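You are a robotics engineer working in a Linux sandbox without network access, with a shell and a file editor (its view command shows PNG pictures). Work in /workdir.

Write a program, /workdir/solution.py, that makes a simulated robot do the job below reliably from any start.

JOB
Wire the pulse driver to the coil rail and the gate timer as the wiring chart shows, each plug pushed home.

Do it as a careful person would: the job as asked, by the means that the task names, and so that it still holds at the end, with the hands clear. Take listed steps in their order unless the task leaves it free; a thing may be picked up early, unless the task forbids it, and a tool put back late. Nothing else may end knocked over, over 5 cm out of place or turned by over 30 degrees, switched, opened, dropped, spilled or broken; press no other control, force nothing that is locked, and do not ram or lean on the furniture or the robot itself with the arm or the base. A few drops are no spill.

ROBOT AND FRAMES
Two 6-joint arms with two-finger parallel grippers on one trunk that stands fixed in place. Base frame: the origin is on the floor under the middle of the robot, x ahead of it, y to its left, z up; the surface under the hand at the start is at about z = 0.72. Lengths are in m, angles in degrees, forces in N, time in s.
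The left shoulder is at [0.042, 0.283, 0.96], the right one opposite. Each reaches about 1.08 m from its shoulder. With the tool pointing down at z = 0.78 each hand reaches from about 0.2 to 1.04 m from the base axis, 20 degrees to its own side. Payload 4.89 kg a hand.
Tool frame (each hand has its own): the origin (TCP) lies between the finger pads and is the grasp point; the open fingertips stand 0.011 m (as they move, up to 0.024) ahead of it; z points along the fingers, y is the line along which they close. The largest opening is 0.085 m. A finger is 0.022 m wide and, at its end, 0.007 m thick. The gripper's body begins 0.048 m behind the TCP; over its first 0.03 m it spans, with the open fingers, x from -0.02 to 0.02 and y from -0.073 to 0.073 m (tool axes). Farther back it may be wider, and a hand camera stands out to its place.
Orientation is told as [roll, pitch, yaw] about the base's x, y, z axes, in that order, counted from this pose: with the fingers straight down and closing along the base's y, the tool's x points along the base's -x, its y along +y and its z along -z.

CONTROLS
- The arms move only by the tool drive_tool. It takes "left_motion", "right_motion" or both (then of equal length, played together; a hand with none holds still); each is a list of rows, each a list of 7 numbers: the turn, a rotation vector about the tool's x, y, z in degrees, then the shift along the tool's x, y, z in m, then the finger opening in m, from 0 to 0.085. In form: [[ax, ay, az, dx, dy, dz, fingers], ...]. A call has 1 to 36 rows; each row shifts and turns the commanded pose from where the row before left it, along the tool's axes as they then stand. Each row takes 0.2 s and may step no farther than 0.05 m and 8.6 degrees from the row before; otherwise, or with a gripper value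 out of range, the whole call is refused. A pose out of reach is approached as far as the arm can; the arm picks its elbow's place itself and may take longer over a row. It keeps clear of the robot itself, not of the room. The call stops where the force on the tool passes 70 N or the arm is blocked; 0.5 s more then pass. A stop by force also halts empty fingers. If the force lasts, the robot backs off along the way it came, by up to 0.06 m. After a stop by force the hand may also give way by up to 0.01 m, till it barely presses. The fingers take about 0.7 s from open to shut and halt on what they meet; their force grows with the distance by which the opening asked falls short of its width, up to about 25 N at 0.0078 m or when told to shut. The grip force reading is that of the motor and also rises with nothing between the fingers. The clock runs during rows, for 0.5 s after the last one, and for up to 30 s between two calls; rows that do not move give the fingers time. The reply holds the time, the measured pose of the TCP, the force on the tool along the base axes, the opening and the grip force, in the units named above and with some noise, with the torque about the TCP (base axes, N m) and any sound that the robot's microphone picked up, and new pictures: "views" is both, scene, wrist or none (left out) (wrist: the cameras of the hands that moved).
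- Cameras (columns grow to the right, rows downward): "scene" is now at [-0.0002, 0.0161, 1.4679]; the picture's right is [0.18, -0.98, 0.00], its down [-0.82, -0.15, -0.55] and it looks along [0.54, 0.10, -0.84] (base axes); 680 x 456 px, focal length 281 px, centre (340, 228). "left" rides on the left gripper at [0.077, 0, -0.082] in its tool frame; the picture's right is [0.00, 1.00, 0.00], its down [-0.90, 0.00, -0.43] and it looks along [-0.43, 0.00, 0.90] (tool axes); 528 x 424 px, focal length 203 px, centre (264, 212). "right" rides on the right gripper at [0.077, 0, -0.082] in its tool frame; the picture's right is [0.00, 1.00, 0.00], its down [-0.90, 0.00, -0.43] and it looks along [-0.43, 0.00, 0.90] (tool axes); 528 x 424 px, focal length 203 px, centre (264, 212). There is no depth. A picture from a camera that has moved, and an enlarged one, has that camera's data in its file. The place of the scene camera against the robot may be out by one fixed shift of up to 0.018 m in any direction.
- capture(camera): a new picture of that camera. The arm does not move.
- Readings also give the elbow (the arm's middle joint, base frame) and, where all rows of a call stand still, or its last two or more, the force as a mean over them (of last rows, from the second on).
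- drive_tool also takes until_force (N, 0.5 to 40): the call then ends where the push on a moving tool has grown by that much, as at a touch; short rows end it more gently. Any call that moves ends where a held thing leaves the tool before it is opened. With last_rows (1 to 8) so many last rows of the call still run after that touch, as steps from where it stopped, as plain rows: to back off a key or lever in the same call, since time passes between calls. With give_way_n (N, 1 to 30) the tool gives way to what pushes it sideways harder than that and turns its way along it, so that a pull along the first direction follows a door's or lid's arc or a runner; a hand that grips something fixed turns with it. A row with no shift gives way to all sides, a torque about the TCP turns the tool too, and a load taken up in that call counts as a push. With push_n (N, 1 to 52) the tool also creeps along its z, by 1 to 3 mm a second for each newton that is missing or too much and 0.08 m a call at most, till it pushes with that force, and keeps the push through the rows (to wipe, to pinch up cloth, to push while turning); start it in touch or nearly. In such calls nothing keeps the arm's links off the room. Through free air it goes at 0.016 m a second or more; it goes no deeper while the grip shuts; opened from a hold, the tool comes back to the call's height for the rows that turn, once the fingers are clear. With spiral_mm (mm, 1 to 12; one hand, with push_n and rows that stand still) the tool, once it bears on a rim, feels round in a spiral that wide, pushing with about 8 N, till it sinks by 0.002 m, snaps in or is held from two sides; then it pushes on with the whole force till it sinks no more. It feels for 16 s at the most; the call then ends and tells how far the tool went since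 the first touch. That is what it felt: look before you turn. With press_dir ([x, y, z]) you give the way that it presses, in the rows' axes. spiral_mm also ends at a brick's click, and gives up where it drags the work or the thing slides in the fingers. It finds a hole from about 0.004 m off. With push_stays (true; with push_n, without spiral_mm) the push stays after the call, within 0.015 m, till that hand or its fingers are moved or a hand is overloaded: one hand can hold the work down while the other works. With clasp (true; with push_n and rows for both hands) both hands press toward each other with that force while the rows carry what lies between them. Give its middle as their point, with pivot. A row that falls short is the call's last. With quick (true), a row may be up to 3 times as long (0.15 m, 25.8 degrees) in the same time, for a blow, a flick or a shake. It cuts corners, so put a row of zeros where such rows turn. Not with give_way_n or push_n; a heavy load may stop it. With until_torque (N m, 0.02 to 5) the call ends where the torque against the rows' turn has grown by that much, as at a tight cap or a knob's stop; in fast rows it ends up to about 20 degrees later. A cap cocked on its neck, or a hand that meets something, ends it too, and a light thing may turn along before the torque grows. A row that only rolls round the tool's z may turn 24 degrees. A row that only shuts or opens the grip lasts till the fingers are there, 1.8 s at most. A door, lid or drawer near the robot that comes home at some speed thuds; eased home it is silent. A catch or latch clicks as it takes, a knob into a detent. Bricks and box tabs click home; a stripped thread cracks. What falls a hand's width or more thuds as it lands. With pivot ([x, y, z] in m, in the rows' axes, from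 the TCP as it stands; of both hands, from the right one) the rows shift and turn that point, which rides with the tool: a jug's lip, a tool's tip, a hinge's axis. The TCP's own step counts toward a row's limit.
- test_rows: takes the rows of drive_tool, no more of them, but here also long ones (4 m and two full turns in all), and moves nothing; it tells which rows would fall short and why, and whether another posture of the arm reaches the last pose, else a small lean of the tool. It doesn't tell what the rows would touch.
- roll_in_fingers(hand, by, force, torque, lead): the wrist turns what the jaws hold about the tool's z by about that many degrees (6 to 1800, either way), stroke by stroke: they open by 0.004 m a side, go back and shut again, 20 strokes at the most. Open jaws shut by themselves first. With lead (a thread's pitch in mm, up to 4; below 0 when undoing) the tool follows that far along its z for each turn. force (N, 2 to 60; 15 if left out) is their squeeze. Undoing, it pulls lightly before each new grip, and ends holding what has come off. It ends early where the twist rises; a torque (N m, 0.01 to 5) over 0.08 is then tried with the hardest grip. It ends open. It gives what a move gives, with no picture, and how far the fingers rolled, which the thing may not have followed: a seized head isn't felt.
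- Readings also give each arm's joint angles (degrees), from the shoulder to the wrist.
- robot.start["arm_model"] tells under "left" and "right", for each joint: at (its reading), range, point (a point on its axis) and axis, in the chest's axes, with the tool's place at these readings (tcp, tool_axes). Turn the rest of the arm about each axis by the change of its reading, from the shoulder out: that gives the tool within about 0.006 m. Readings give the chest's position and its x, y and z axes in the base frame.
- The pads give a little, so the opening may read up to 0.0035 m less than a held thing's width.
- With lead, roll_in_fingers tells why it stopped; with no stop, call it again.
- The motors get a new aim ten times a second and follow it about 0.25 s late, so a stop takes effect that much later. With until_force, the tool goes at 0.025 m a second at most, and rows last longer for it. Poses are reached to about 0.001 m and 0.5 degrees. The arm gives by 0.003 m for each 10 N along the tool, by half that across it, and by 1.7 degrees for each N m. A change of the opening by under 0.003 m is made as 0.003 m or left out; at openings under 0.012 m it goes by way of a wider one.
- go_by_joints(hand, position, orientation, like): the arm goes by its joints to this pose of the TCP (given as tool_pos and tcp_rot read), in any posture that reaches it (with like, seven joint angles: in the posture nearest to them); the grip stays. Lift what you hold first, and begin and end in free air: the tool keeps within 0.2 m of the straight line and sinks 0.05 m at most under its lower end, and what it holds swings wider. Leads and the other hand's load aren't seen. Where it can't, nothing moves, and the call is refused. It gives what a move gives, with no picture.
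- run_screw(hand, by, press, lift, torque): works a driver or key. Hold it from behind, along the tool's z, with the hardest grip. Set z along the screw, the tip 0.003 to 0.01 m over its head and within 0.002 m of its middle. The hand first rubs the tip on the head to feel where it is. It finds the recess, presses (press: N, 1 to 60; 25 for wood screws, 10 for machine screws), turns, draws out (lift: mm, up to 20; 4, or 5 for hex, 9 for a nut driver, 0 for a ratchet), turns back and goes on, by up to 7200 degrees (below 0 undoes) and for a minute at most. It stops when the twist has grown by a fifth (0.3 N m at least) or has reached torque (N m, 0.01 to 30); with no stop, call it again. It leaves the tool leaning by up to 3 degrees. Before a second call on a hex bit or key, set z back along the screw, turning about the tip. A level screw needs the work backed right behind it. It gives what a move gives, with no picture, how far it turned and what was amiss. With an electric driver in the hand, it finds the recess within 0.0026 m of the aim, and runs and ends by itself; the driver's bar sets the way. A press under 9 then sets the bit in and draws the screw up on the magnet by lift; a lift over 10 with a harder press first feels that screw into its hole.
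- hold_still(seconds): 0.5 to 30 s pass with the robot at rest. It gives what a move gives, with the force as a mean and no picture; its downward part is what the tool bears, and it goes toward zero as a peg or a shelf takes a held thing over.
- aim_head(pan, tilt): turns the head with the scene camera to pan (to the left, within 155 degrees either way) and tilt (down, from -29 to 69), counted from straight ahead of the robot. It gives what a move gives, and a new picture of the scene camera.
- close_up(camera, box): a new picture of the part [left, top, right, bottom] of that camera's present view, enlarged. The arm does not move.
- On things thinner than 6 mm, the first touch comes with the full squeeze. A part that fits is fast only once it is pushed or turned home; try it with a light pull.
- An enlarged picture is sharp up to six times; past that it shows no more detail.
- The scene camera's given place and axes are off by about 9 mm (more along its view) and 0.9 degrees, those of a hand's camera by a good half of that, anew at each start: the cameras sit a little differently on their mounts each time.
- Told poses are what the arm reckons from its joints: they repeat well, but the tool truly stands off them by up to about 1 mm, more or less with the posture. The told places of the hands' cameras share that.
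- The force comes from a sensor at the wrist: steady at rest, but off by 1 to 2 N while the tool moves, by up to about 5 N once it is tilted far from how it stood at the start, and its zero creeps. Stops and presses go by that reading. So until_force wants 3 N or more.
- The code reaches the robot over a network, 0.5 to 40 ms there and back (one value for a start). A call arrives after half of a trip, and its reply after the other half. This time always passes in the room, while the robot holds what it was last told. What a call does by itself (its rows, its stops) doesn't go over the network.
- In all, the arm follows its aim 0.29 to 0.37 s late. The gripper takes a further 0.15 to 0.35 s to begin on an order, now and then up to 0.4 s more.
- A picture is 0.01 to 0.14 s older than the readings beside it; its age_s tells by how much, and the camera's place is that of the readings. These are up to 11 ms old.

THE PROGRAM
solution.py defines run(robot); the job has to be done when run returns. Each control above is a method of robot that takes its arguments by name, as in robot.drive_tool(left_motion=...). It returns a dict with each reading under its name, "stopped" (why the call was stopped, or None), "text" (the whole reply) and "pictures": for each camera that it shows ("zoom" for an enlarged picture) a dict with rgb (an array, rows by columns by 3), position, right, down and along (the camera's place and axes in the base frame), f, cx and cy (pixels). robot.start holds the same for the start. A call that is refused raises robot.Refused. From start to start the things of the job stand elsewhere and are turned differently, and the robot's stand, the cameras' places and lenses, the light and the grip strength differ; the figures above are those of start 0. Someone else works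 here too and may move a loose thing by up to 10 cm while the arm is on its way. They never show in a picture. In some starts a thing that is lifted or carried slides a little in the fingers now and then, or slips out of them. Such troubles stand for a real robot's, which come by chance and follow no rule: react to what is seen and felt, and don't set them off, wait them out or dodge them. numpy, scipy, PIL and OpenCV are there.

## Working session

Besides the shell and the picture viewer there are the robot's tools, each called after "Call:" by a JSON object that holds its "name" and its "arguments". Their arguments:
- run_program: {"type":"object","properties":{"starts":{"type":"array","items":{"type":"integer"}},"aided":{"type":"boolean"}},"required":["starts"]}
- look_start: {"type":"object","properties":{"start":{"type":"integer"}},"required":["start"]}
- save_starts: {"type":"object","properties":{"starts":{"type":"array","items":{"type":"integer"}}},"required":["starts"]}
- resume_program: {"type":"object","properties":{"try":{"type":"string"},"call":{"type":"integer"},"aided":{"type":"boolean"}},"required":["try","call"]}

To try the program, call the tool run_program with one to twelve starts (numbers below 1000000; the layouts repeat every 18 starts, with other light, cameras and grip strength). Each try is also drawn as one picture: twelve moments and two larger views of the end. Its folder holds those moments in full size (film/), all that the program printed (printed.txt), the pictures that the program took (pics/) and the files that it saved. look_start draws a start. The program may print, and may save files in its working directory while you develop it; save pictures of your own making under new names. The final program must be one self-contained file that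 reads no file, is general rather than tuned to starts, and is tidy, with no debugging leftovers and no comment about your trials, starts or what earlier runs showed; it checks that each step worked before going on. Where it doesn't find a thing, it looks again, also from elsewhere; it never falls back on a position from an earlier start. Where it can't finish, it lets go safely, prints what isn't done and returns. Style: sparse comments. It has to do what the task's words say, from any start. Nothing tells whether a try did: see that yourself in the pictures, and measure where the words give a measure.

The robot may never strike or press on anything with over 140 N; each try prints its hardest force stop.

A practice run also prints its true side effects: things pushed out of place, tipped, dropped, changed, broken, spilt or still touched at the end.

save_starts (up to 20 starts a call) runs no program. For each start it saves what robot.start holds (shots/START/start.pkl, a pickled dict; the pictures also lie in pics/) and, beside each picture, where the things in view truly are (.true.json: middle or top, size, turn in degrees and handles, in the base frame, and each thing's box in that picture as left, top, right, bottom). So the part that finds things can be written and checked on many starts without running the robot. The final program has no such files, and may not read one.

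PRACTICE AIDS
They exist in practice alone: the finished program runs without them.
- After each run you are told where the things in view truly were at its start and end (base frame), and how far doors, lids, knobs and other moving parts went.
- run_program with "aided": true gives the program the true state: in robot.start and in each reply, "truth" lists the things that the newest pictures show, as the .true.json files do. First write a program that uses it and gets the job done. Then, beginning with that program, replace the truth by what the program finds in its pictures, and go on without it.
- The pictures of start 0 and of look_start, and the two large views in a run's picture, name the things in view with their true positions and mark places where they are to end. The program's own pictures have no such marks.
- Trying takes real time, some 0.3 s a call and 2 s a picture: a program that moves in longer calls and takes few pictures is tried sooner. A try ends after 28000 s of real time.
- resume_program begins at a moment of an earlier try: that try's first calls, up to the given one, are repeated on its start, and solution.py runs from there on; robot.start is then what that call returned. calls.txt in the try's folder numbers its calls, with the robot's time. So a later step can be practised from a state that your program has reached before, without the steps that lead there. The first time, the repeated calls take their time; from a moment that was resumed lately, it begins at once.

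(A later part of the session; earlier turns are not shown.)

View /workdir/v/a.png

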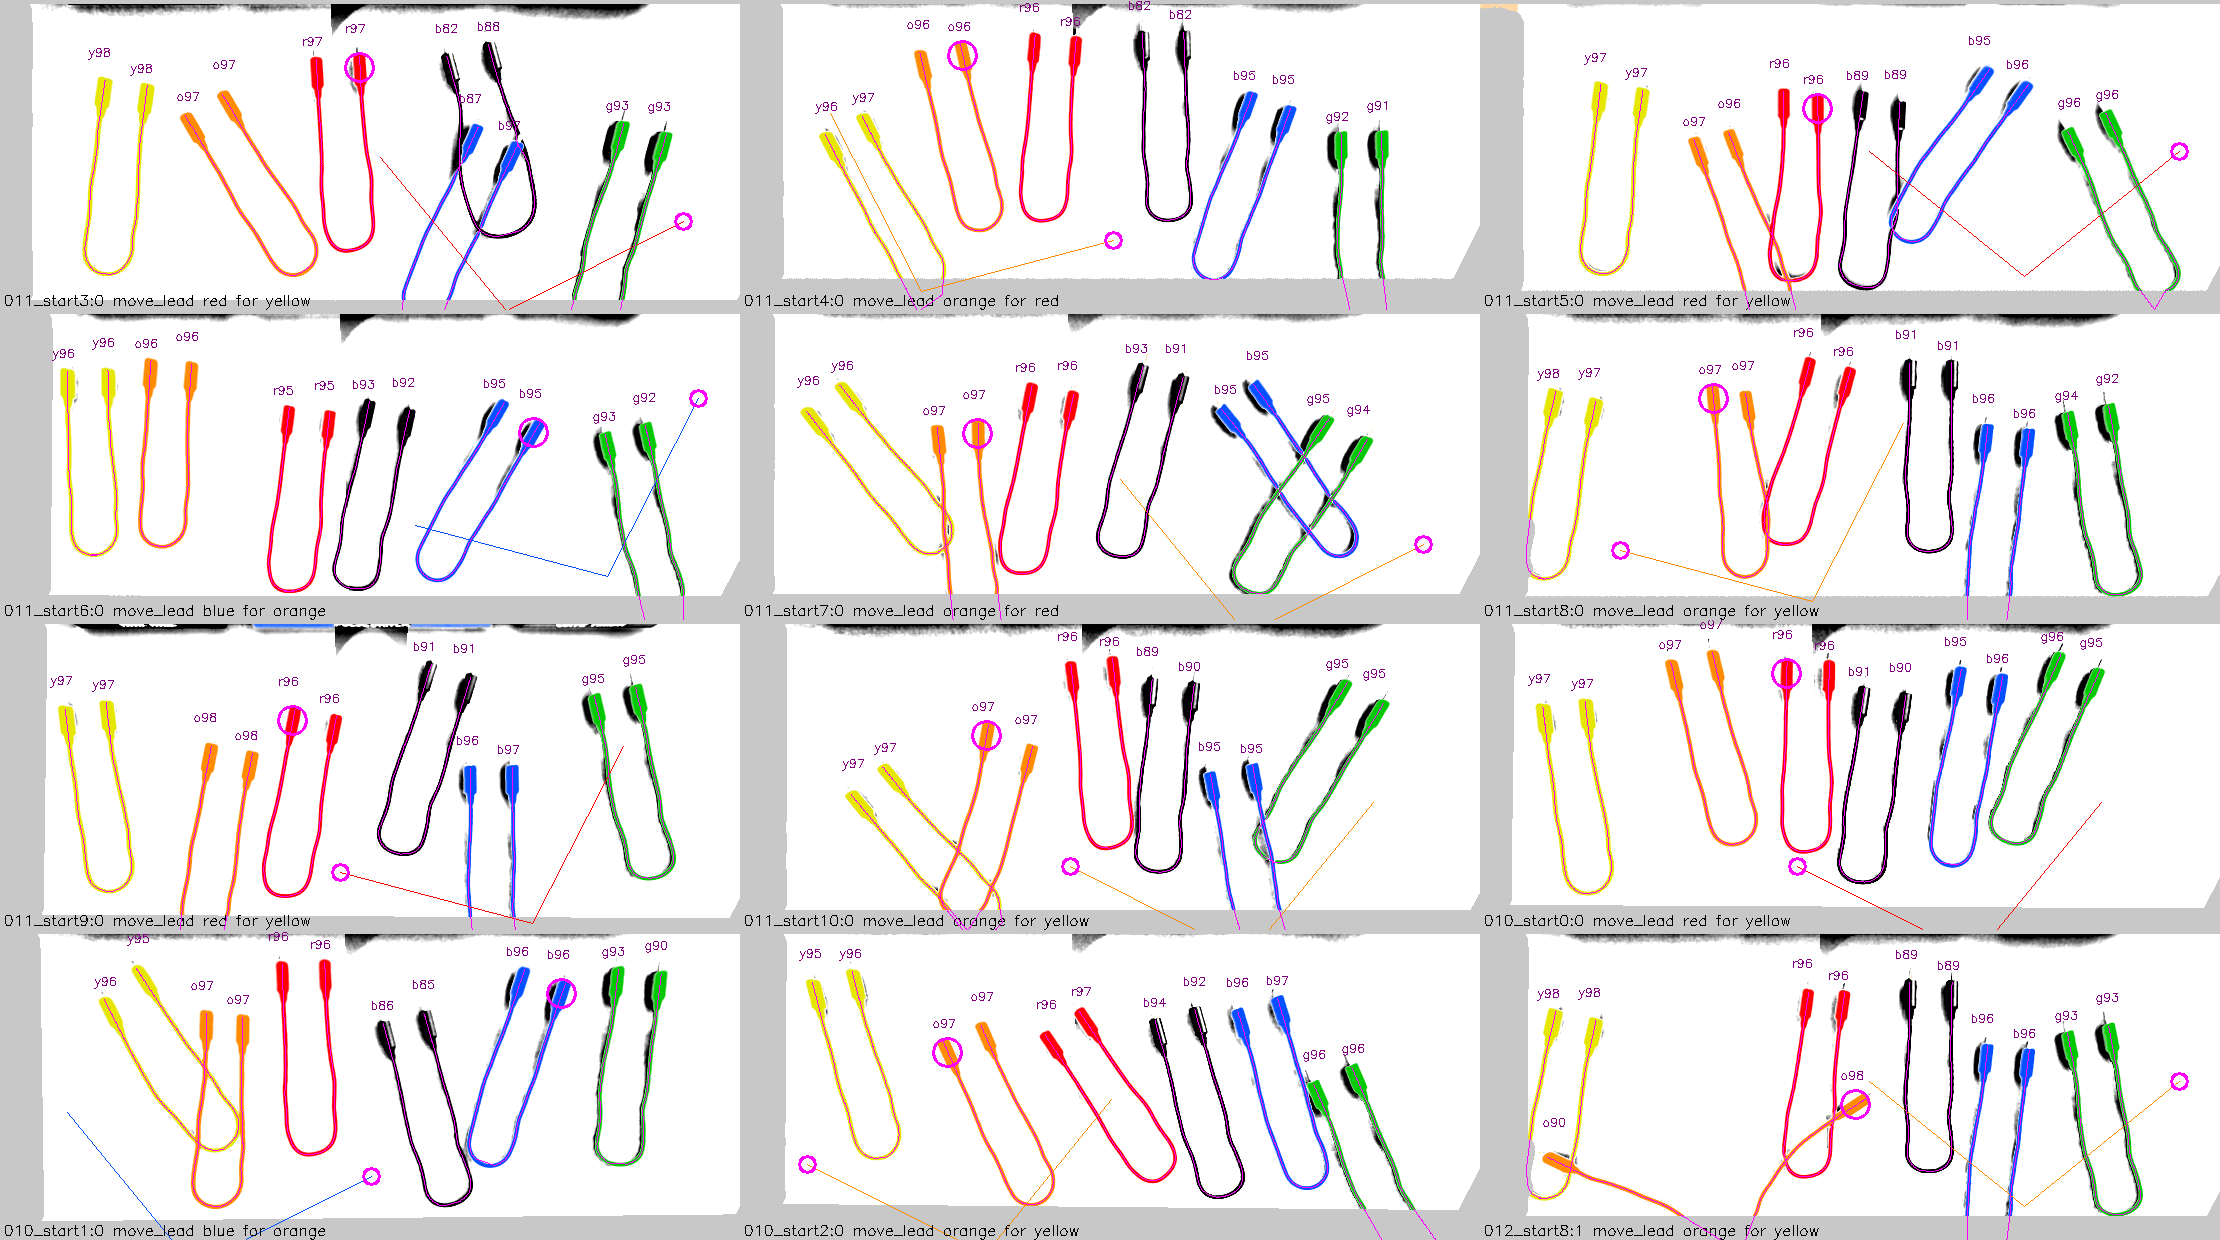

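```bash
cd /workdir && ls && cat build.sh && wc -l src/* && cat src/a_core.py
```

```text
__pycache__
base.py
build.sh
cal006.pkl
dev.py
exp
ih.py
lg.py
mont.py
ov.py
pic.py
pics
runs
shots
solution.py
src
src_v1
src_v2
start0
t_blk.py
t_cal.py
t_ch.py
t_col.py
t_dep.py
t_ov.py
t_plan.py
t_plug.py
t_rough.py
t_x.py
t_z.py
v
vw.py
#!/bin/bash
cd /workdir
cat src/a_core.py src/b_boxes.py src/c_sockets.py src/d_leads.py src/e_bench.py src/f_job.py > solution.py
python3 -m py_compile solution.py && wc -l solution.py
  286 src/a_core.py
   31 src/b_boxes.py
  104 src/c_sockets.py
  281 src/d_leads.py
  268 src/e_bench.py
  543 src/f_job.py
   26 src/x_gather.py
 1539 total
"""Wires the pulse driver to the coil rail and the gate timer as the wiring chart shows."""
import itertools

import cv2
import numpy as np
from scipy import ndimage
from scipy.optimize import least_squares
from scipy.spatial import cKDTree
from scipy.spatial.transform import Rotation
from scipy.stats import siegelslopes

HANDS = ('left', 'right')
UP = np.array([0.0, 0.0, 1.0])
FINGERS_DOWN = np.diag([-1.0, 1.0, -1.0])
CAMERA_AT = np.array([0.077, 0.0, -0.082])
CAMERA_AXIS = np.array([-0.43, 0.0, 0.903])
ARM_BASE = {'left': np.array([0.06, 0.42]), 'right': np.array([0.06, -0.42])}
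SIDE = {'left': 1, 'right': -1}
ARM_LENGTH = 0.77
OPEN = 0.085
GAP = 0.024
FINGER_REACH = 0.023
WIDEST_TURN = np.radians(105)

TABLE = 0.72
SOCKET_Z = TABLE + 0.0337
PLUG_Z = TABLE + 0.006
BOX_TOP = TABLE + 0.07
CARRY = TABLE + 0.1
HOVER = TABLE + 0.15
HIGH = TABLE + 0.19
HANGING = TABLE + 0.45
NUT_ACROSS = 0.0132
PLUG_HALF = 0.014
PLUG_TAIL = 0.026
CORD = 0.33
LINK = 0.006
HUES = {'red': 2, 'orange': 25, 'yellow': 50, 'green': 140, 'blue': 219}
COLOURS = (*HUES, 'black')
NAMES = [f'{group} {n}' for group in ('COIL', 'OUT', 'IN', 'GATE') for n in (1, 2, 3)]
# Per socket: its box, and how far it sits to the left of that box's middle.
SOCKET_BOX = np.array([0] * 3 + [1] * 6 + [2] * 3)
SOCKET_SIDE = np.array([36, 0, -36, 98, 62, 26, -26, -62, -98, 36, 0, -36]) / 1000
SOCKET_VIEWS = ((0, -20, 0.25), (32, -12, 0.24), (-32, -22, 0.23), (16, -26, 0.22), (-16, -12, 0.25))


class Trouble(Exception):
    """A step that did not work."""


def unit(v):
    return v / (np.linalg.norm(v, axis=-1, keepdims=True) + 1e-12)


def heading(yaw):
    return np.array([np.cos(yaw), np.sin(yaw), 0.0])


def beside(yaw):
    return np.array([-np.sin(yaw), np.cos(yaw), 0.0])


def yaw_of(way):
    return np.arctan2(way[1], way[0])


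def level(place, z):
    return np.append(place[:2], z)


def wrap(angle):
    return (angle + np.pi) % (2 * np.pi) - np.pi


def attitude(yaw, pitch=0.0, roll=0.0):
    return Rotation.from_euler('xyz', [roll, pitch, yaw]).as_matrix() @ FINGERS_DOWN


def turned(rotvec):
    return Rotation.from_rotvec(rotvec).as_matrix()


def turn_between(a, b):
    return Rotation.from_matrix(a.T @ b).as_rotvec()


def tips_at(place, height):
    """The TCP's place that puts the fingertips so high above the table."""
    return level(place, TABLE + FINGER_REACH + height)


def reach_left(hand, places):
    """How far places lie within a hand's reach and clear of the other shoulder; below 0 where they do not."""
    wrist = np.sqrt(np.maximum(ARM_LENGTH ** 2 - (places[..., 2] - TABLE) ** 2, 0))
    stretch = np.linalg.norm(places[..., :2] - ARM_BASE[hand], axis=-1)
    apart = np.linalg.norm(places[..., :2] - [0.14, -0.33 * SIDE[hand]], axis=-1)
    return np.min([np.hypot(wrist + 0.1, 0.133) - stretch, apart - 0.27, places[..., 0] - 0.24], axis=0)


def within_reach(hand, place):
    """The nearest place on the way to the hand's own side that it reaches."""
    way = place + np.outer(np.linspace(0, 1, 60), [0.45, 0.25 * SIDE[hand], place[2]] - place)
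    return way[np.argmax(reach_left(hand, way) > 0)]


def resampled(points, step):
    way = np.concatenate([[0], np.cumsum(np.linalg.norm(np.diff(points, axis=0), axis=1))])
    return np.stack([np.interp(np.arange(0, way[-1], step), way, p) for p in points.T], -1)


def sample(image, px, border=cv2.BORDER_REPLICATE):
    px = np.asarray(px, np.float32) - 0.5
    flat = px.reshape(-1, px.shape[-2], 2) if px.ndim > 1 else px.reshape(1, 1, 2)
    out = cv2.remap(image, flat[..., 0], flat[..., 1], cv2.INTER_LINEAR, borderMode=border)
    return out.reshape(px.shape[:-1] + image.shape[2:])


def blur(image, sigma):
    return cv2.GaussianBlur(image, (0, 0), sigma)


class View:
    """A picture and its camera; mount is the camera's shift and turn against its told place."""

    def __init__(self, picture, mount=np.zeros(6)):
        self.picture = picture
        self.rgb = np.asarray(picture['rgb'], np.float32)
        self.f = picture['f']
        self.centre = np.array([picture['cx'], picture['cy']])
        self.size = np.array(self.rgb.shape[1::-1])
        self.told_at = np.array(picture['position'], float)
        axes = np.column_stack([picture[k] for k in ('right', 'down', 'along')])
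        self.told_axes = Rotation.from_matrix(axes).as_matrix()
        self.set_mount(mount)

    def set_mount(self, mount):
        self.at = self.told_at + self.told_axes @ mount[:3]
        self.axes = self.told_axes @ turned(mount[3:])

    def project(self, points):
        local = (np.asarray(points) - self.at) @ self.axes
        return self.centre + self.f * local[..., :2] / np.maximum(local[..., 2:], 1e-3)

    def ray(self, px):
        flat = (np.asarray(px) - self.centre) / self.f
        return unit(np.concatenate([flat, np.ones(flat.shape[:-1] + (1,))], -1) @ self.axes.T)

    def on_plane(self, px, point, normal=UP):
        ray = self.ray(px)
        return self.at + ray * ((point - self.at) @ normal / (ray @ normal))[..., None]

    def holds(self, px, margin=1):
        return np.all((px > margin) & (px < self.size - margin), axis=-1)


class Sheet:
    """A regular grid on a plane: columns run along right, rows along down."""

    def __init__(self, middle, right, down, width, height, step):
        self.right, self.down, self.step = right, down, step
        self.shape = (int(round(height / step)), int(round(width / step)))
        self.origin = middle - step * (right * (self.shape[1] - 1) + down * (self.shape[0] - 1)) / 2

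    def point(self, col, row):
        col, row = np.asarray(col, float)[..., None], np.asarray(row, float)[..., None]
        return self.origin + self.step * (col * self.right + row * self.down)

    def cell(self, points):
        d = (np.asarray(points) - self.origin) / self.step
        return np.stack([d @ self.right, d @ self.down], -1)

    def points(self):
        return self.point(*np.meshgrid(np.arange(self.shape[1]), np.arange(self.shape[0])))

    def draw(self, view):
        px = view.project(self.points())
        return sample(view.rgb, px), view.holds(px)


class Arms:
    """Moves the hands along waypoints and keeps track of their commanded poses."""

    def __init__(self, robot):
        self.robot = robot
        self.reading = robot.start
        self.aim = {h: self.pose(h) for h in HANDS}
        self.grip = {h: min(self.width(h), OPEN) for h in HANDS}
        self.mount = {h: np.zeros(6) for h in HANDS}
        self.snapped = False

    def pose(self, hand):
        roll, pitch, yaw = np.radians(self.reading[hand + '_tcp_rot'])
        return np.array(self.reading[hand + '_tool_pos']), attitude(yaw, pitch, roll)

    def width(self, hand):
        return self.reading[hand + '_width']

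    def rows(self, paths, step):
        """Rows that bring the hands to each of their waypoints at the same time."""
        poses, rows = dict(self.aim), {h: [] for h in paths}
        for waypoints in zip(*paths.values()):
            moves = [(turn_between(poses[h][1], axes), at - poses[h][0]) for h, (at, axes, _) in zip(paths, waypoints)]
            n = int(np.ceil(max(max(np.linalg.norm(shift) / step, np.linalg.norm(turn) / np.radians(8.4), 1)
                                for turn, shift in moves)))
            for h, (turn, shift), (target, target_axes, grip) in zip(paths, moves, waypoints):
                axes = poses[h][1]
                self.grip[h] = self.grip[h] if grip is None else grip
                for _ in range(n):
                    rows[h].append([float(v) for v in (*np.degrees(turn / n), *(axes.T @ shift / n), self.grip[h])])
                    axes = axes @ turned(turn / n)
                poses[h] = target, target_axes
        return rows

    def drive(self, **arguments):
        self.reading = self.robot.drive_tool(**arguments)
        self.snapped |= 'snap' in self.reading['text']

    def move(self, paths, step=0.048, settle=0, loaded=False, **options):
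        """paths: for each hand equally many waypoints (place, axes, opening or None)."""
        rows = {h: r + [[0.0] * 6 + [float(self.grip[h])]] * settle for h, r in self.rows(paths, step).items()}
        count = max(map(len, rows.values()))
        for first in range(0, count, 36):
            self.drive(**{h + '_motion': r[first:first + 36] for h, r in rows.items()}, **options)
            if self.reading['stopped']:
                break
        for h, path in paths.items():
            at, axes = self.pose(h)
            target, target_axes, _ = path[-1]
            if self.reading['stopped'] or (not loaded and np.linalg.norm(at - target) > 0.004):
                self.aim[h] = at, axes
            elif loaded:
                self.aim[h] = target, target_axes
            else:
                trust = np.clip(np.abs(at - target) / 0.0018, 0.3, 0.9)
                self.aim[h] = (target + trust * (at - target),
                               target_axes @ turned(0.3 * turn_between(target_axes, axes)))
        return self.reading

    def travel(self, paths, **options):
        """A move through free air that has to arrive."""
        reading = self.move(paths, **options)
        for h, path in paths.items():
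            if reading['stopped'] or np.linalg.norm(self.pose(h)[0] - path[-1][0]) > 0.006:
                raise Trouble(f"the {h} hand did not arrive ({reading['stopped']})")
        return reading

    def camera(self, hand):
        """The hand's camera where it is now, without a new picture."""
        at, axes = self.pose(hand)
        along = axes @ unit(CAMERA_AXIS)
        picture = dict(self.robot.start['pictures'][hand], position=at + axes @ CAMERA_AT,
                       right=axes[:, 1], down=np.cross(along, axes[:, 1]), along=along)
        return View(picture, self.mount[hand])

    def look(self, hand, points=None, most=6.0):
        """A new picture, enlarged so that it just holds the given points."""
        if points is not None:
            camera = self.camera(hand)
            px = camera.project(points).reshape(-1, 2)
            low, high = np.maximum(px.min(0), 0), np.minimum(px.max(0), camera.size)
            half = camera.size / 2 * max(((high - low) / camera.size).max(), 1 / most)
            if half[0] < 0.45 * camera.size[0]:
                middle = np.clip((low + high) / 2, half, camera.size - half)
                box = [int(round(v)) for v in (*(middle - half), *(middle + half))]
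                return View(self.robot.close_up(camera=hand, box=box)['pictures']['zoom'], self.mount[hand])
        return View(self.robot.capture(camera=hand)['pictures'][hand], self.mount[hand])


def gazing(target, distance, yaw, pitch, roll=0.0):
    """The tool's pose that puts the target in the middle of the hand's picture."""
    axes = attitude(yaw, pitch, roll)
    return target - axes @ (distance * unit(CAMERA_AXIS) + CAMERA_AT), axes


def balanced(rgb, grey):
    return rgb * (np.mean(grey) / np.maximum(grey, 1))


def hue_and_chroma(rgb):
    hsv = cv2.cvtColor(np.asarray(rgb, np.float32).reshape(-1, 1, 3), cv2.COLOR_RGB2HSV).reshape(np.shape(rgb))
    return hsv[..., 0], hsv[..., 1], hsv[..., 2]


def hue_gap(hue, other):
    return np.abs((hue - other + 180) % 360 - 180)
```

```bash
cd /workdir && cat src/f_job.py
```

```text
class Planner(Bench):
    """Decides which lead to plug in or to move. No lead is plugged in over one that is still loose."""

    def __init__(self, robot):
        super().__init__(robot)
        self.scene = self.target = None
        self.leads, self.waiting, self.awkward = {}, set(), set()
        self.laid = dict.fromkeys(COLOURS, 0)
        self.setbacks = dict.fromkeys(COLOURS, 0)

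    def take_stock(self, left):
        self.scene = self.overview(left)
        self.leads = {c: lead for c in COLOURS if (lead := self.lead(self.scene, c))}
        for lower, upper in itertools.permutations(self.leads.values(), 2):
            later = self.laid[upper.colour] - self.laid[lower.colour]
            covered = upper.distance(lower.line) < 0.0025 if later > 0 else lower.under(upper)
            if lower.ends and covered.any() and later < 0:  # dbg
                log('    vetoed', lower.colour, upper.colour, np.flatnonzero(covered))  # dbg
            if lower.ends and later >= 0 and covered.any():
                lower.beneath[upper.colour] = covered
        log('    beneath', {c: list(l.beneath) for c, l in self.leads.items() if l.beneath})  # dbg

    def with_loose_ends(self, count):
        return [c for c, lead in self.leads.items() if len(lead.ends) == count]

    def in_loop(self, colour, points):
        """Which points a lead covers or comes close to once it is plugged in."""
        middle = self.left(self.sockets[self.pair(colour)]).mean()
        half = np.interp(self.out(points), (0.06, 0.1, 0.14, 0.175, 0.195), (0.102, 0.08, 0.055, 0.03, 0))
        return np.abs(self.left(points) - middle) < half

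    def blockers(self, colour):
        """The loose leads that have to be moved before this one is plugged in; it may be one of them."""
        loose = set(self.with_loose_ends(2))
        found = {c for c in loose - {colour} if self.in_loop(colour, self.leads[c].line).any()}
        for _ in loose:
            found |= {upper for c in (colour, *found) for upper in self.leads[c].beneath} & loose
        return found

    def by_hands(self, lead):
        """The lead's left and right end."""
        return sorted(lead.ends, key=lambda plug: -self.left(plug.place))

    def handy(self, lead):
        """Whether both hands can take the lead as it lies."""
        return (not lead.beneath and lead.colour not in self.awkward
                and all(reach_left(hand, plug.place) > 0 and abs(wrap(plug.yaw - self.yaw)) < WIDEST_TURN
                        for hand, plug in zip(HANDS, self.by_hands(lead))))

    def crowding(self, plug):
        """How hard a plug is to take: about 0 in the open, 1 beside a cord."""
        foreign = self.scene.foreign(plug, plug.course[:5])
        return self.scene.area(foreign, plug.place, plug.yaw, 12, 18) / 100 + 6 * (1 - plug.score)

    def choose_target(self):
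        def burden(colour):
            lead = self.leads[colour]
            moves = self.blockers(colour) | (set() if self.handy(lead) else {colour})
            return (len(moves) + 0.1 * sum(map(self.crowding, lead.ends)) - 0.5 * (colour == self.target)
                    + 0.4 * sum(self.setbacks[c] for c in moves | {colour}))

        self.target = min(self.with_loose_ends(2), key=burden)
        self.waiting = self.blockers(self.target)
        self.note('target', self.target, sorted(self.waiting), self.handy(self.leads[self.target]))  # dbg

    def layout(self, lead, plug, hand):
        """The best V in which a hand that holds this end can lay a lead: cost, both plugs' places, heading."""
        side = lead.side(plug)
        outs, lefts, turns = (grid.reshape(-1, 1) for grid in np.meshgrid(
            np.arange(0.09, 0.23, 0.0125), np.arange(-0.2, 0.2, 0.0125), np.radians((-24, -12, 0, 12, 24))))
        share = np.linspace(1.1, -1.1, 45)
        back, across = 0.125 * (1 - np.abs(share)), side * 0.155 * share
        outs = outs + back * np.cos(turns) + across * np.sin(turns)
        lefts = lefts + across * np.cos(turns) - back * np.sin(turns)
        lines = self.spot(0, 0, PLUG_Z) - outs[..., None] * heading(self.yaw) + lefts[..., None] * beside(self.yaw)
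        near, far = lines[:, 2], lines[:, -3]
        cost = 0.3 * np.abs(turns[:, 0]) + 0.5 * np.linalg.norm(far - plug.place, axis=1)
        clearance = np.full(outs.shape, 0.04)
        for colour, other in self.leads.items():
            if other is not lead:
                distance = other.distance(lines)
                clearance = np.minimum(clearance, distance)
                weight = 8 if colour in (self.target, *self.waiting) else 1 if other.ends else 0.1
                cost += weight * np.clip((0.03 - distance.min(1)) / 0.025, 0, 1)
                if other.ends:
                    inside = np.mean([self.in_loop(colour, lines + shift * heading(self.yaw)).any(1)
                                      for shift in (0, 0.01, 0.02)], axis=0)
                    cost += (8 if colour == self.target else 1) * inside
        cost += 250 * np.maximum(0.024 - clearance[:, :5].min(1), 0) + 1.2 * (1 - clearance[:, -5:].min(1) / 0.04)
        front = self.front[1]
        cost += 20 * np.maximum(outs.max(1) - front + 0.01, 0)
        seen = cv2.erode(self.scene.seen.astype(np.float32), disc(0.03, self.scene.sheet.step))
        for k, margin in ((2, 0.0), (-3, 0.03)):
            cost += 50 * ((self.scene.at(seen, lines[:, k]) < 1) | (np.abs(lefts[:, k]) > 0.34 - margin)
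                          | (outs[:, k] < 0.07 + margin) | (outs[:, k] > front - 0.04 - margin))
        hanging = far + 0.04 * heading(self.yaw) + (HANGING - PLUG_Z) * UP
        cost += 50 * (np.minimum(reach_left(hand, near), reach_left(hand, hanging)) < 0)
        ends = (near, far)[::side]
        cost += 1.5 * (np.minimum(reach_left('left', ends[0]), reach_left('right', ends[1])) < 0.02)
        best = cost.argmin()
        return cost[best], near[best], far[best], self.yaw + turns[best, 0] + side * 0.9

    def ways_to_move(self, colours):
        """The lead that is best moved first, and its ends in order of ease, each with a hand."""
        ways = []
        for colour in colours:
            lead = self.leads[colour]
            for plug in lead.ends:
                line, free = lead.seen_from(plug)
                cost, hand = min((self.layout(lead, plug, hand)[0] + 60 * (reach_left(hand, plug.place) < 0), hand)
                                 for hand in HANDS)
                cost += self.crowding(plug) + 6 * (free < len(line)) + (len(line) - free) / 30 + self.setbacks[colour]
                ways.append((cost, lead, plug, hand))
        ways.sort(key=lambda way: way[0])
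        log('    ways', [(round(float(c), 1), l.colour, l.side(p), h) for c, l, p, h in ways])  # dbg
        return ways[0][1], [(plug, hand) for _, lead, plug, hand in ways if lead is ways[0][1]]

    def resting_place(self, socket):
        """A free place and heading for the loose end of a lead whose other end is plugged in."""
        ground, colour = self.scene, self.chart[socket]
        start = self.left(self.sockets[sum(self.pair(colour)) - socket])
        side = np.sign(self.left(self.sockets[socket]) - start)
        taken = np.clip(sum(s for c, s in ground.sure.items() if c != colour) + ~ground.seen, 0, 1)
        places = []
        for span, swing in itertools.product(np.arange(0.13, 0.26, 0.01), np.radians((0, 8, 16, 24, 32, 40))):
            place = self.spot(0.05 + 0.2 * np.sin(swing) + 0.2 * span, start + side * (span + 0.02) * np.cos(swing), PLUG_Z)
            yaw = self.yaw + side * min(3.7 * span + 1.3 * swing + 0.2, 1.6)
            cost = ground.area(taken, place, yaw, 28, 22) + 2 * ground.area(taken, place, yaw, 28, 8)
            cost += 1500 * abs(span - 0.2) + 100 * abs(swing - 0.25) + 5000 * (reach_left(self.hand, place) < 0)
            places.append((cost, place, yaw))
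        return min(places, key=lambda p: p[0])[1:]


class Grip:
    """Where the fingers take a lead: its heading there, and how far behind the plug's middle that is."""

    def __init__(self, plug, place, along, behind, gap, crowded):
        self.plug, self.place, self.along, self.behind, self.gap = plug, place, along, behind, gap
        self.crowded = crowded
        self.on_cord = behind > 0.02
        self.end = self.socket = self.ahead = self.below = self.pluggable = None


class Job(Planner):

    # Taking a lead

    def body_grip(self, plug, ground):
        """The best grip on the plug's body, or None if there is no room for the fingers."""
        foreign = ground.foreign(plug, plug.course[:5])
        bodies = cv2.morphologyEx(foreign, cv2.MORPH_OPEN, disc(0.008, ground.sheet.step))
        grips = []
        # A grip behind the plug's middle keeps the gripper clear of the boxes when the plug is home.
        for behind, off, gap in itertools.product((5, 8, 11), (0, 2, -2, 4, -4), (26, 20)):
            place = plug.points(np.array([-behind, off]) / 1000)
            if (gap - 12) / 2 - abs(off) >= 2 and self.has_room(place, plug.yaw, gap / 1000):
                cords, plugs = (ground.area(image, place, plug.yaw, 12, gap / 2 + 8) for image in (foreign, bodies))
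                on_top = ground.area(foreign, plug.points(np.array([-behind / 1000, 0])), plug.yaw, 12, 6)
                if plugs < 20 and on_top < 8:
                    cost = cords + 3 * plugs + 3 * behind + 3 * abs(off) - gap
                    grips.append((cost, Grip(plug, place, plug.yaw, behind / 1000, gap / 1000, cords > 15)))
        log('    grip', *[(round(float(c)), g.behind, g.gap, g.crowded) for c, g in sorted(grips, key=lambda g: g[0])[:1]])  # dbg
        return min(grips, key=lambda g: g[0], default=(0, None))[1]

    def cord_grips(self, plug, ground, course):
        """Grips on the cord behind a plug, each with its cost."""
        foreign = np.maximum(ground.foreign(plug, course), ~ground.seen)
        grips = []
        for k in range(2, min(len(course) - 2, 24)):
            along, behind = yaw_of(course[k - 2] - course[k + 2]), PLUG_TAIL + LINK * k
            hidden = (1 - ground.at(ground.sure[plug.colour], course[k - 2:k + 3])).sum()
            if hidden < 3 and self.has_room(course[k], self.facing(along), 0.017):
                near, far = (ground.area(foreign, course[k], along, 13, across) for across in (8, 17))
                grips.append((3 * near + far + 20 * hidden + 800 * behind, Grip(plug, course[k], along, behind, 0.017, far > 15)))
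        return grips

    def touch_down(self, axes):
        self.go(tips_at(self.arms.aim[self.hand][0], -0.006), axes, strict=False, step=0.004, until_force=4)
        return self.arms.pose(self.hand)[0][2] - FINGER_REACH - TABLE

    def take(self, grip, end):
        arms, hand, plug = self.arms, self.hand, grip.plug
        yaw = self.facing(grip.along)
        axes, above = attitude(yaw), tips_at(grip.place, 0.0185)
        by = [(tips_at(grip.place, 0.07), axes)]
        self.note('take', plug.colour, grip.behind, grip.crowded, round(self.out(plug.place), 3), round(self.left(plug.place), 3), round(np.degrees(plug.yaw)), float(plug.score))  # dbg
        if grip.crowded:
            # Shut fingers pass between the cords and push them aside as they open.
            self.go(tips_at(grip.place, 0.045), axes, 0.0, by=by, settle=1)
            self.go(above, axes, step=0.005, until_force=6)
            self.go(above, axes, grip.gap, strict=False, settle=1)
        else:
            self.go(above, axes, grip.gap, by=by, settle=1)
        height = self.touch_down(axes)
        self.note('down', height)  # dbg
        if height > 0.0075:
            raise Trouble(f'something is in the way of the {plug.colour} plug')
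        at = tips_at(grip.place, height + 0.001)
        arms.move({hand: [(at, axes, None), (at, axes, 0.0)]})
        self.note('shut')  # dbg
        least, most = (0.0012, 0.0095) if grip.on_cord else (0.0105, 0.014)
        if not least < arms.width(hand) < most or self.held_colour() != plug.colour:
            raise Trouble(f'the {plug.colour} plug was not gripped')
        at = arms.pose(hand)[0]
        grip.end, grip.below = end, at[2] - PLUG_Z
        grip.ahead = PLUG_HALF + (plug.place - at) @ heading(plug.yaw)
        grip.pluggable = not grip.on_cord and np.cos(yaw - grip.along) > 0
        self.held[hand] = grip

    def take_plug(self, ways):
        """Takes the first of these ends, each with its hand, that has room for the fingers."""
        for end, hand in ways:
            if end.score > 0:
                self.use(hand)
                plug, ground = self.inspect(end, 0.018)
                if plug is None and end.score > 0.95:
                    raise Trouble(f'the {end.colour} lead has been moved')
                grip = plug and self.body_grip(plug, ground)
                if grip:
                    self.take(grip, end)
                    return True
        return False

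    def take_cord(self, ends):
        grips = [grip for end in ends for grip in self.cord_grips(end, self.scene, end.course)]
        if grips:
            rough = min(grips, key=lambda g: g[0])[1]
            self.use(self.hand_for(rough.place, rough.plug.course[-1]))
            ground = self.look_down(rough.place, rough.along)
            grips = self.cord_grips(rough.plug, ground, ground.refit(rough.plug.colour, rough.plug.course))
        if not grips:
            raise Trouble(f'the {ends[0].colour} lead cannot be reached')
        grip = min(grips, key=lambda g: g[0])[1]
        self.take(grip, grip.plug)

    def take_somehow(self, ways):
        """Takes a lead by a plug or else by its cord; after setbacks it begins differently."""
        turn = self.setbacks[ways[0][0].colour] % 4
        if turn == 3 or not self.take_plug(ways[::-1] if turn == 2 else ways):
            self.take_cord([end for end, _ in ways])

    def take_far_end(self, far):
        """Draws the lead open, and further if need be, till the other hand gets its far end."""
        first, second, side = self.hand, self.other, SIDE[self.hand]
        out, left = min(0.24, self.boxes[1, 0] - 0.31), self.left(far.place)
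        depth, far = max(out - self.out(far.place), 0), Plug(far.colour, far.place, far.yaw)
        for span in (0.24, 0.3, 0.35):
            self.use(first)
            if side * (self.left(self.arms.aim[first][0]) - left) < span:
                at = self.spot(out, left + side * max(span ** 2 - depth ** 2, 0.2 ** 2) ** 0.5, CARRY)
                at, axes = within_reach(first, at), attitude(self.yaw + side * 0.8)
                self.haul([*self.rise(CARRY), (at, axes), (at - 0.04 * UP, axes)], gently=True)
                way = level(far.place - at, 0)
                far.place = far.place - unit(way) * max(np.linalg.norm(way) - 0.22, 0)
            elif span > 0.24:
                continue
            self.use(second)
            plug, ground = self.inspect(far, 0.11)
            far = plug or far
            grip = plug and abs(wrap(plug.yaw - self.yaw)) < WIDEST_TURN and self.body_grip(plug, ground)
            if grip and self.attempt(self.take, grip, far):
                return
            self.let_go()
        self.use(first)

    # Carrying a lead and laying it down

    def haul(self, path, other_path=None, gently=False, step=0.025):
        """Moves what is held; gently, it stops if the lead catches on something."""
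        paths = {self.hand: path, self.other: other_path} if other_path else {self.hand: path}
        paths = {hand: [(at, axes, None) for at, axes in path] for hand, path in paths.items()}
        try:
            self.arms.travel(paths, settle=1, step=step, **(dict(until_force=7) if gently else {}))
        finally:
            for hand in paths:
                if self.arms.width(hand) < (0.001 if self.held[hand].on_cord else 0.009):
                    self.held[hand] = None
        if not all(self.held[hand] for hand in paths):
            raise Trouble('the lead slipped out of the fingers')

    def carry(self, path):
        """Carries a plug; a hand with the lead's other end keeps alongside."""
        alongside = [(self.spot(max(self.out(at), 0.08), self.left(at) + 0.21 * SIDE[self.other], max(at[2], CARRY)),
                      attitude(self.yaw)) for at, _ in path]
        self.haul(path, self.held[self.other] and alongside)

    def lift(self):
        """Lifts what is held; a lead that is held at both ends comes clear of the table."""
        if self.held[self.other]:
            paths = [[(level(self.arms.aim[hand][0], HIGH), self.arms.aim[hand][1])] for hand in (self.hand, self.other)]
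            self.haul(*paths, gently=True)
        elif self.rise(CARRY):
            self.haul(self.rise(CARRY), gently=True)

    def turning_to(self, yaw):
        """The hand's attitude that gives what it holds this heading, or comes closest."""
        turn = wrap(yaw_of(-self.arms.aim[self.hand][1][:, 0]) - self.yaw) + wrap(yaw - self.held[self.hand].along)
        return attitude(self.yaw + np.clip(turn, -WIDEST_TURN, WIDEST_TURN))

    def set_down(self, path, place, yaw, axes):
        """Follows a path and leaves the held end lying at a place."""
        grip = self.held[self.hand]
        # A plug that hangs from its cord is dragged into line.
        first, last = (place - share * grip.behind * heading(yaw) for share in (0.4, 1))
        self.haul([*path, (tips_at(first, 0.035), axes), (tips_at(last, 0.018), axes)], step=0.02)
        self.touch_down(axes)
        self.note('laid', round(self.out(place), 3), round(self.left(place), 3), round(np.degrees(yaw)))  # dbg
        self.let_go()

    def lay_out(self, lead):
        """Peels a lead off the table and off any other lead till it hangs, and lays it down as an open V."""
        hand, grip = self.hand, self.held[self.hand]
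        _, near, far, yaw = self.layout(lead, grip.end, hand)
        axes = self.turning_to(yaw)
        line, free = lead.seen_from(grip.end)
        last = line[free - 1]
        away = 0.15 * unit(line[max(free - 12, 0)] - last) if free < len(line) else 0.06 * heading(yaw)
        top = self.spot(np.clip(self.out(last + away), 0.05, 0.26), self.left(last + away), HANGING)
        slack = max(free / 1000 - grip.behind, 0.13)
        path = [level(line[free // 2], TABLE + max(0.42 * slack, 0.1)), last + 0.85 * slack * unit(top - last), top]
        self.haul([*self.rise(CARRY), *((within_reach(hand, at), axes) for at in path)], gently=True)
        self.laid[lead.colour] = max(self.laid.values()) + 1
        log('    far end', round(self.out(far), 3), round(self.left(far), 3))  # dbg
        start = far + 0.037 * heading(yaw - lead.side(grip.end) * 0.9)
        self.haul([(level(start, HANGING), axes)], step=0.012)
        way = near - 0.4 * grip.behind * heading(yaw) - start
        arc = [level(start + way * np.cos(a), TABLE + 0.035 + (0.35 - grip.behind) * np.sin(a) ** 1.3)
               for a in np.radians((90, 70, 50, 30, 12))]
        self.set_down([(at, axes) for at in arc], near, yaw, axes)
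        self.awkward.discard(lead.colour)

    def lay_down(self):
        """Lays the loose end of a lead that is plugged in at its other end in the open."""
        grip = self.held[self.hand]
        place, yaw = self.resting_place(grip.socket)
        at, axes = self.arms.aim[self.hand]
        new_axes, path = self.turning_to(yaw), []
        if at[2] < CARRY - 0.01:
            back = at - grip.on_cord * 0.03 * heading(grip.along)
            back = back if self.out(back) >= min(self.out(at), 0.07) else at
            path = [(back + 0.012 * UP, axes), (level(back, CARRY), axes)]
        self.haul([*path, (level(place - 0.4 * grip.behind * heading(yaw), CARRY), new_axes)], gently=True)
        self.set_down([], place, yaw, new_axes)

    def put_back(self):
        """Sets what is held down where it was taken, so that its cord is slack when the fingers open."""
        grip = self.held[self.hand]
        if grip:
            at, axes = self.arms.aim[self.hand][0], attitude(self.facing(grip.plug.yaw))
            if at[2] > TABLE + 0.04:
                self.go(level(grip.place, min(at[2], CARRY)), axes, strict=False, step=0.02, until_force=12)
            self.touch_down(self.arms.aim[self.hand][1])
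        self.let_go()

    def let_go(self):
        if self.arms.grip[self.hand] == 0:
            self.go(*self.arms.aim[self.hand], 0.021, strict=False, loaded=True, settle=1)
        self.held[self.hand] = None

    def free_hands(self):
        for hand in sorted(HANDS, key=lambda h: h != self.hand):
            if self.arms.grip[hand] == 0:
                self.use(hand)
                self.put_back()

    # Pushing a plug home

    def press(self, home, yaw, force):
        """A straight push toward home; tells whether the plug has snapped in."""
        way, axes = heading(yaw), attitude(yaw)
        start = home + way * ((self.arms.aim[self.hand][0] - home) @ way)
        self.go(home + 0.02 * way, axes, by=[(start, axes)], strict=False, loaded=True, step=0.003, until_force=force)
        self.note('press', force, (self.arms.pose(self.hand)[0] - home) * 1000)  # dbg
        return self.arms.snapped

    def feel_for_hole(self):
        arms, hand = self.arms, self.hand
        arms.drive(**{hand + '_motion': [[0.0] * 7] * 3}, push_n=14, spiral_mm=6, press_dir=[-1, 0, 0])
        arms.aim[hand] = arms.pose(hand)
        self.note('spiral')  # dbg
        return arms.snapped

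    def reseat(self, socket, gap):
        """Grips a plug that stands so far out of its socket and presses it; tells whether it is home."""
        arms, hand, yaw = self.arms, self.hand, self.boxes[SOCKET_BOX[socket], 3]
        way, axes = heading(yaw), attitude(yaw)
        home = self.sockets[socket] - (PLUG_HALF + 0.006) * way + 0.018 * UP
        at = home - gap * way
        self.go(at, axes, 0.021, strict=False, step=0.005, until_force=6)
        arms.move({hand: [(at, axes, None), (at, axes, 0.0)]})
        self.note('regrip')  # dbg
        gripped = arms.width(hand) > 0.0105
        if gripped:
            self.press(home, yaw, 36)
        there = gripped and (arms.snapped or (home - arms.pose(hand)[0]) @ way < 0.004)
        self.let_go()
        return there

    def plug_in(self):
        arms, hand, grip = self.arms, self.hand, self.held[self.hand]
        socket, yaw = grip.socket, self.boxes[SOCKET_BOX[grip.socket], 3]
        way, axes = heading(yaw), attitude(yaw)
        home = self.sockets[socket] - grip.ahead * way + grip.below * UP
        ready = home - 0.022 * way
        self.lift()
        first = level(ready - 0.08 * way, HIGH) if self.held[self.other] else level(ready - 0.03 * way, CARRY)
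        grip.along = yaw
        self.carry([(first, axes), (level(ready - 0.005 * way, CARRY), axes), (ready, axes)])
        self.laid[grip.plug.colour] = max(self.laid.values()) + 1
        self.go(ready, axes, strict=False, settle=1)
        self.note('ready', NAMES[socket], (arms.pose(hand)[0] - ready) * 1000, grip.ahead, grip.below)  # dbg
        self.robot.close_up(camera=hand, box=[198, 205, 330, 311])  # dbg

        def short():
            return (home - arms.pose(hand)[0]) @ way

        def here():
            return arms.pose(hand)[0] + short() * way

        arms.snapped = False
        if not self.press(home, yaw, 22) and short() < 0.007:
            self.press(here(), yaw, 36)
        if not arms.snapped and short() > 0.004:
            self.robot.close_up(camera=hand, box=[198, 205, 330, 311])  # dbg
            if not self.feel_for_hole() and short() < 0.009:
                self.press(here(), yaw, 36)
        if not arms.snapped and short() > 0.004:
            self.robot.close_up(camera=hand, box=[198, 205, 330, 311])  # dbg
            self.go(here() - 0.03 * way, axes, strict=False, step=0.005)
            raise Trouble(f'the plug did not go into {NAMES[socket]}')
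        self.let_go()
        if not arms.snapped and not self.reseat(socket, 0.002):
            raise Trouble(f'the plug is not home in {NAMES[socket]}')
        self.seated.add(socket)

    def check_sockets(self):
        """Compares the sockets with what is thought to be in them, and feels those that differ."""
        for socket, gap in enumerate(self.plug_gaps()):
            if (gap is None) == (socket in self.seated) or (gap or 0) > 0.005:
                gap, at = max(gap or 0, 0), self.sockets[socket] - 0.02 * heading(self.yaw)
                self.use(self.hand_for(at))
                self.go(level(at - gap * heading(self.yaw), CARRY), attitude(self.yaw), 0.021,
                        by=[*self.rise(HOVER), (level(at, HOVER), attitude(self.yaw))], settle=1)
                self.arms.snapped = False
                (self.seated.add if self.reseat(socket, gap) else self.seated.discard)(socket)

    # The job

    def attempt(self, action, *arguments):
        try:
            action(*arguments)
        except Trouble as trouble:
            self.note('TROUBLE', trouble)  # dbg
            return False
        return True

    def holding(self):
        return [hand for hand in HANDS if self.held[hand]]

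    def move_lead(self, lead, ways):
        self.take_somehow(ways)
        self.lay_out(lead)

    def wire_lead(self, lead):
        """Takes a lead with both hands and plugs in both ends, the one at the outer box first."""
        ends, sockets = dict(zip(HANDS, self.by_hands(lead))), dict(zip(HANDS, self.pair(lead.colour)))
        others = dict(zip(HANDS, HANDS[::-1]))
        order = sorted(HANDS, key=lambda hand: self.crowding(ends[hand])
                       + 10 * max(SIDE[hand] * self.left(ends[others[hand]].place) - 0.1, 0))
        if not self.take_plug([(ends[hand], hand) for hand in order]):
            raise Trouble(f'there is no room to take the {lead.colour} plugs')
        self.take_far_end(ends[self.other])
        if len(self.holding()) == 1 and self.setbacks[lead.colour] < 2:
            self.setbacks[lead.colour] += 1
            return self.lay_out(lead)
        for hand in sorted(self.holding(), key=lambda hand: SOCKET_BOX[sockets[hand]] == 1):
            if self.held[hand]:
                self.use(hand)
                self.held[hand].socket = sockets[hand]
                self.attempt(self.plug_in)
        for hand in self.holding():
            self.use(hand)
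            self.lay_down()
        if not self.seated.issuperset(sockets.values()):
            raise Trouble(f'the {lead.colour} lead is not plugged in')

    def finish_lead(self, lead):
        """Plugs in the loose end of a lead whose other end is home, or else lays it where it is easier to take."""
        end, socket = lead.ends[0], next(k for k in self.pair(lead.colour) if k not in self.seated)
        self.take_somehow([(end, self.hand_for(end.place, self.sockets[socket]))])
        self.held[self.hand].socket = socket
        if not self.held[self.hand].pluggable:
            self.lay_down()
        elif not self.attempt(self.plug_in):
            if self.held[self.hand]:
                self.lay_down()
            raise Trouble(f'the {lead.colour} lead is not plugged in')

    def next_step(self):
        """What to do next, with which lead."""
        begun = sorted(self.with_loose_ends(1), key=self.setbacks.get)
        if begun:
            return self.finish_lead, self.leads[begun[0]]
        if not self.with_loose_ends(2):
            raise Trouble('no loose lead was found')
        self.choose_target()
        if not self.waiting and self.handy(self.leads[self.target]):
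            return self.wire_lead, self.leads[self.target]
        return self.move_lead, *self.ways_to_move(self.waiting or {self.target})

    def one_round(self, troubles):
        self.take_stock((0, 0.1, -0.1)[troubles // 2 % 3])
        action, lead, *rest = self.next_step()
        if not self.attempt(action, lead, *rest):
            self.setbacks[lead.colour] += 1
            self.awkward.add(lead.colour)
            self.free_hands()
            raise Trouble(f'the {lead.colour} lead needs another go')

    def wire(self):
        troubles = 0
        for _ in range(32):
            troubles = 0 if self.attempt(self.one_round, troubles) else troubles + 1
            if (troubles and self.seated) or len(self.seated) == 12:
                if self.attempt(self.check_sockets) and len(self.seated) == 12:
                    return


def run(robot):
    job = Job(robot)
    try:
        job.survey()
        job.read_chart()
        job.wire()
    except (Trouble, robot.Refused) as trouble:
        print(trouble)
    if job.hand:
        job.free_hands()
        job.park(job.hand)
    missing = [name for k, name in enumerate(NAMES) if k not in job.seated]
    print('Not plugged in: ' + ', '.join(missing) if missing else 'All twelve plugs are home.')
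```

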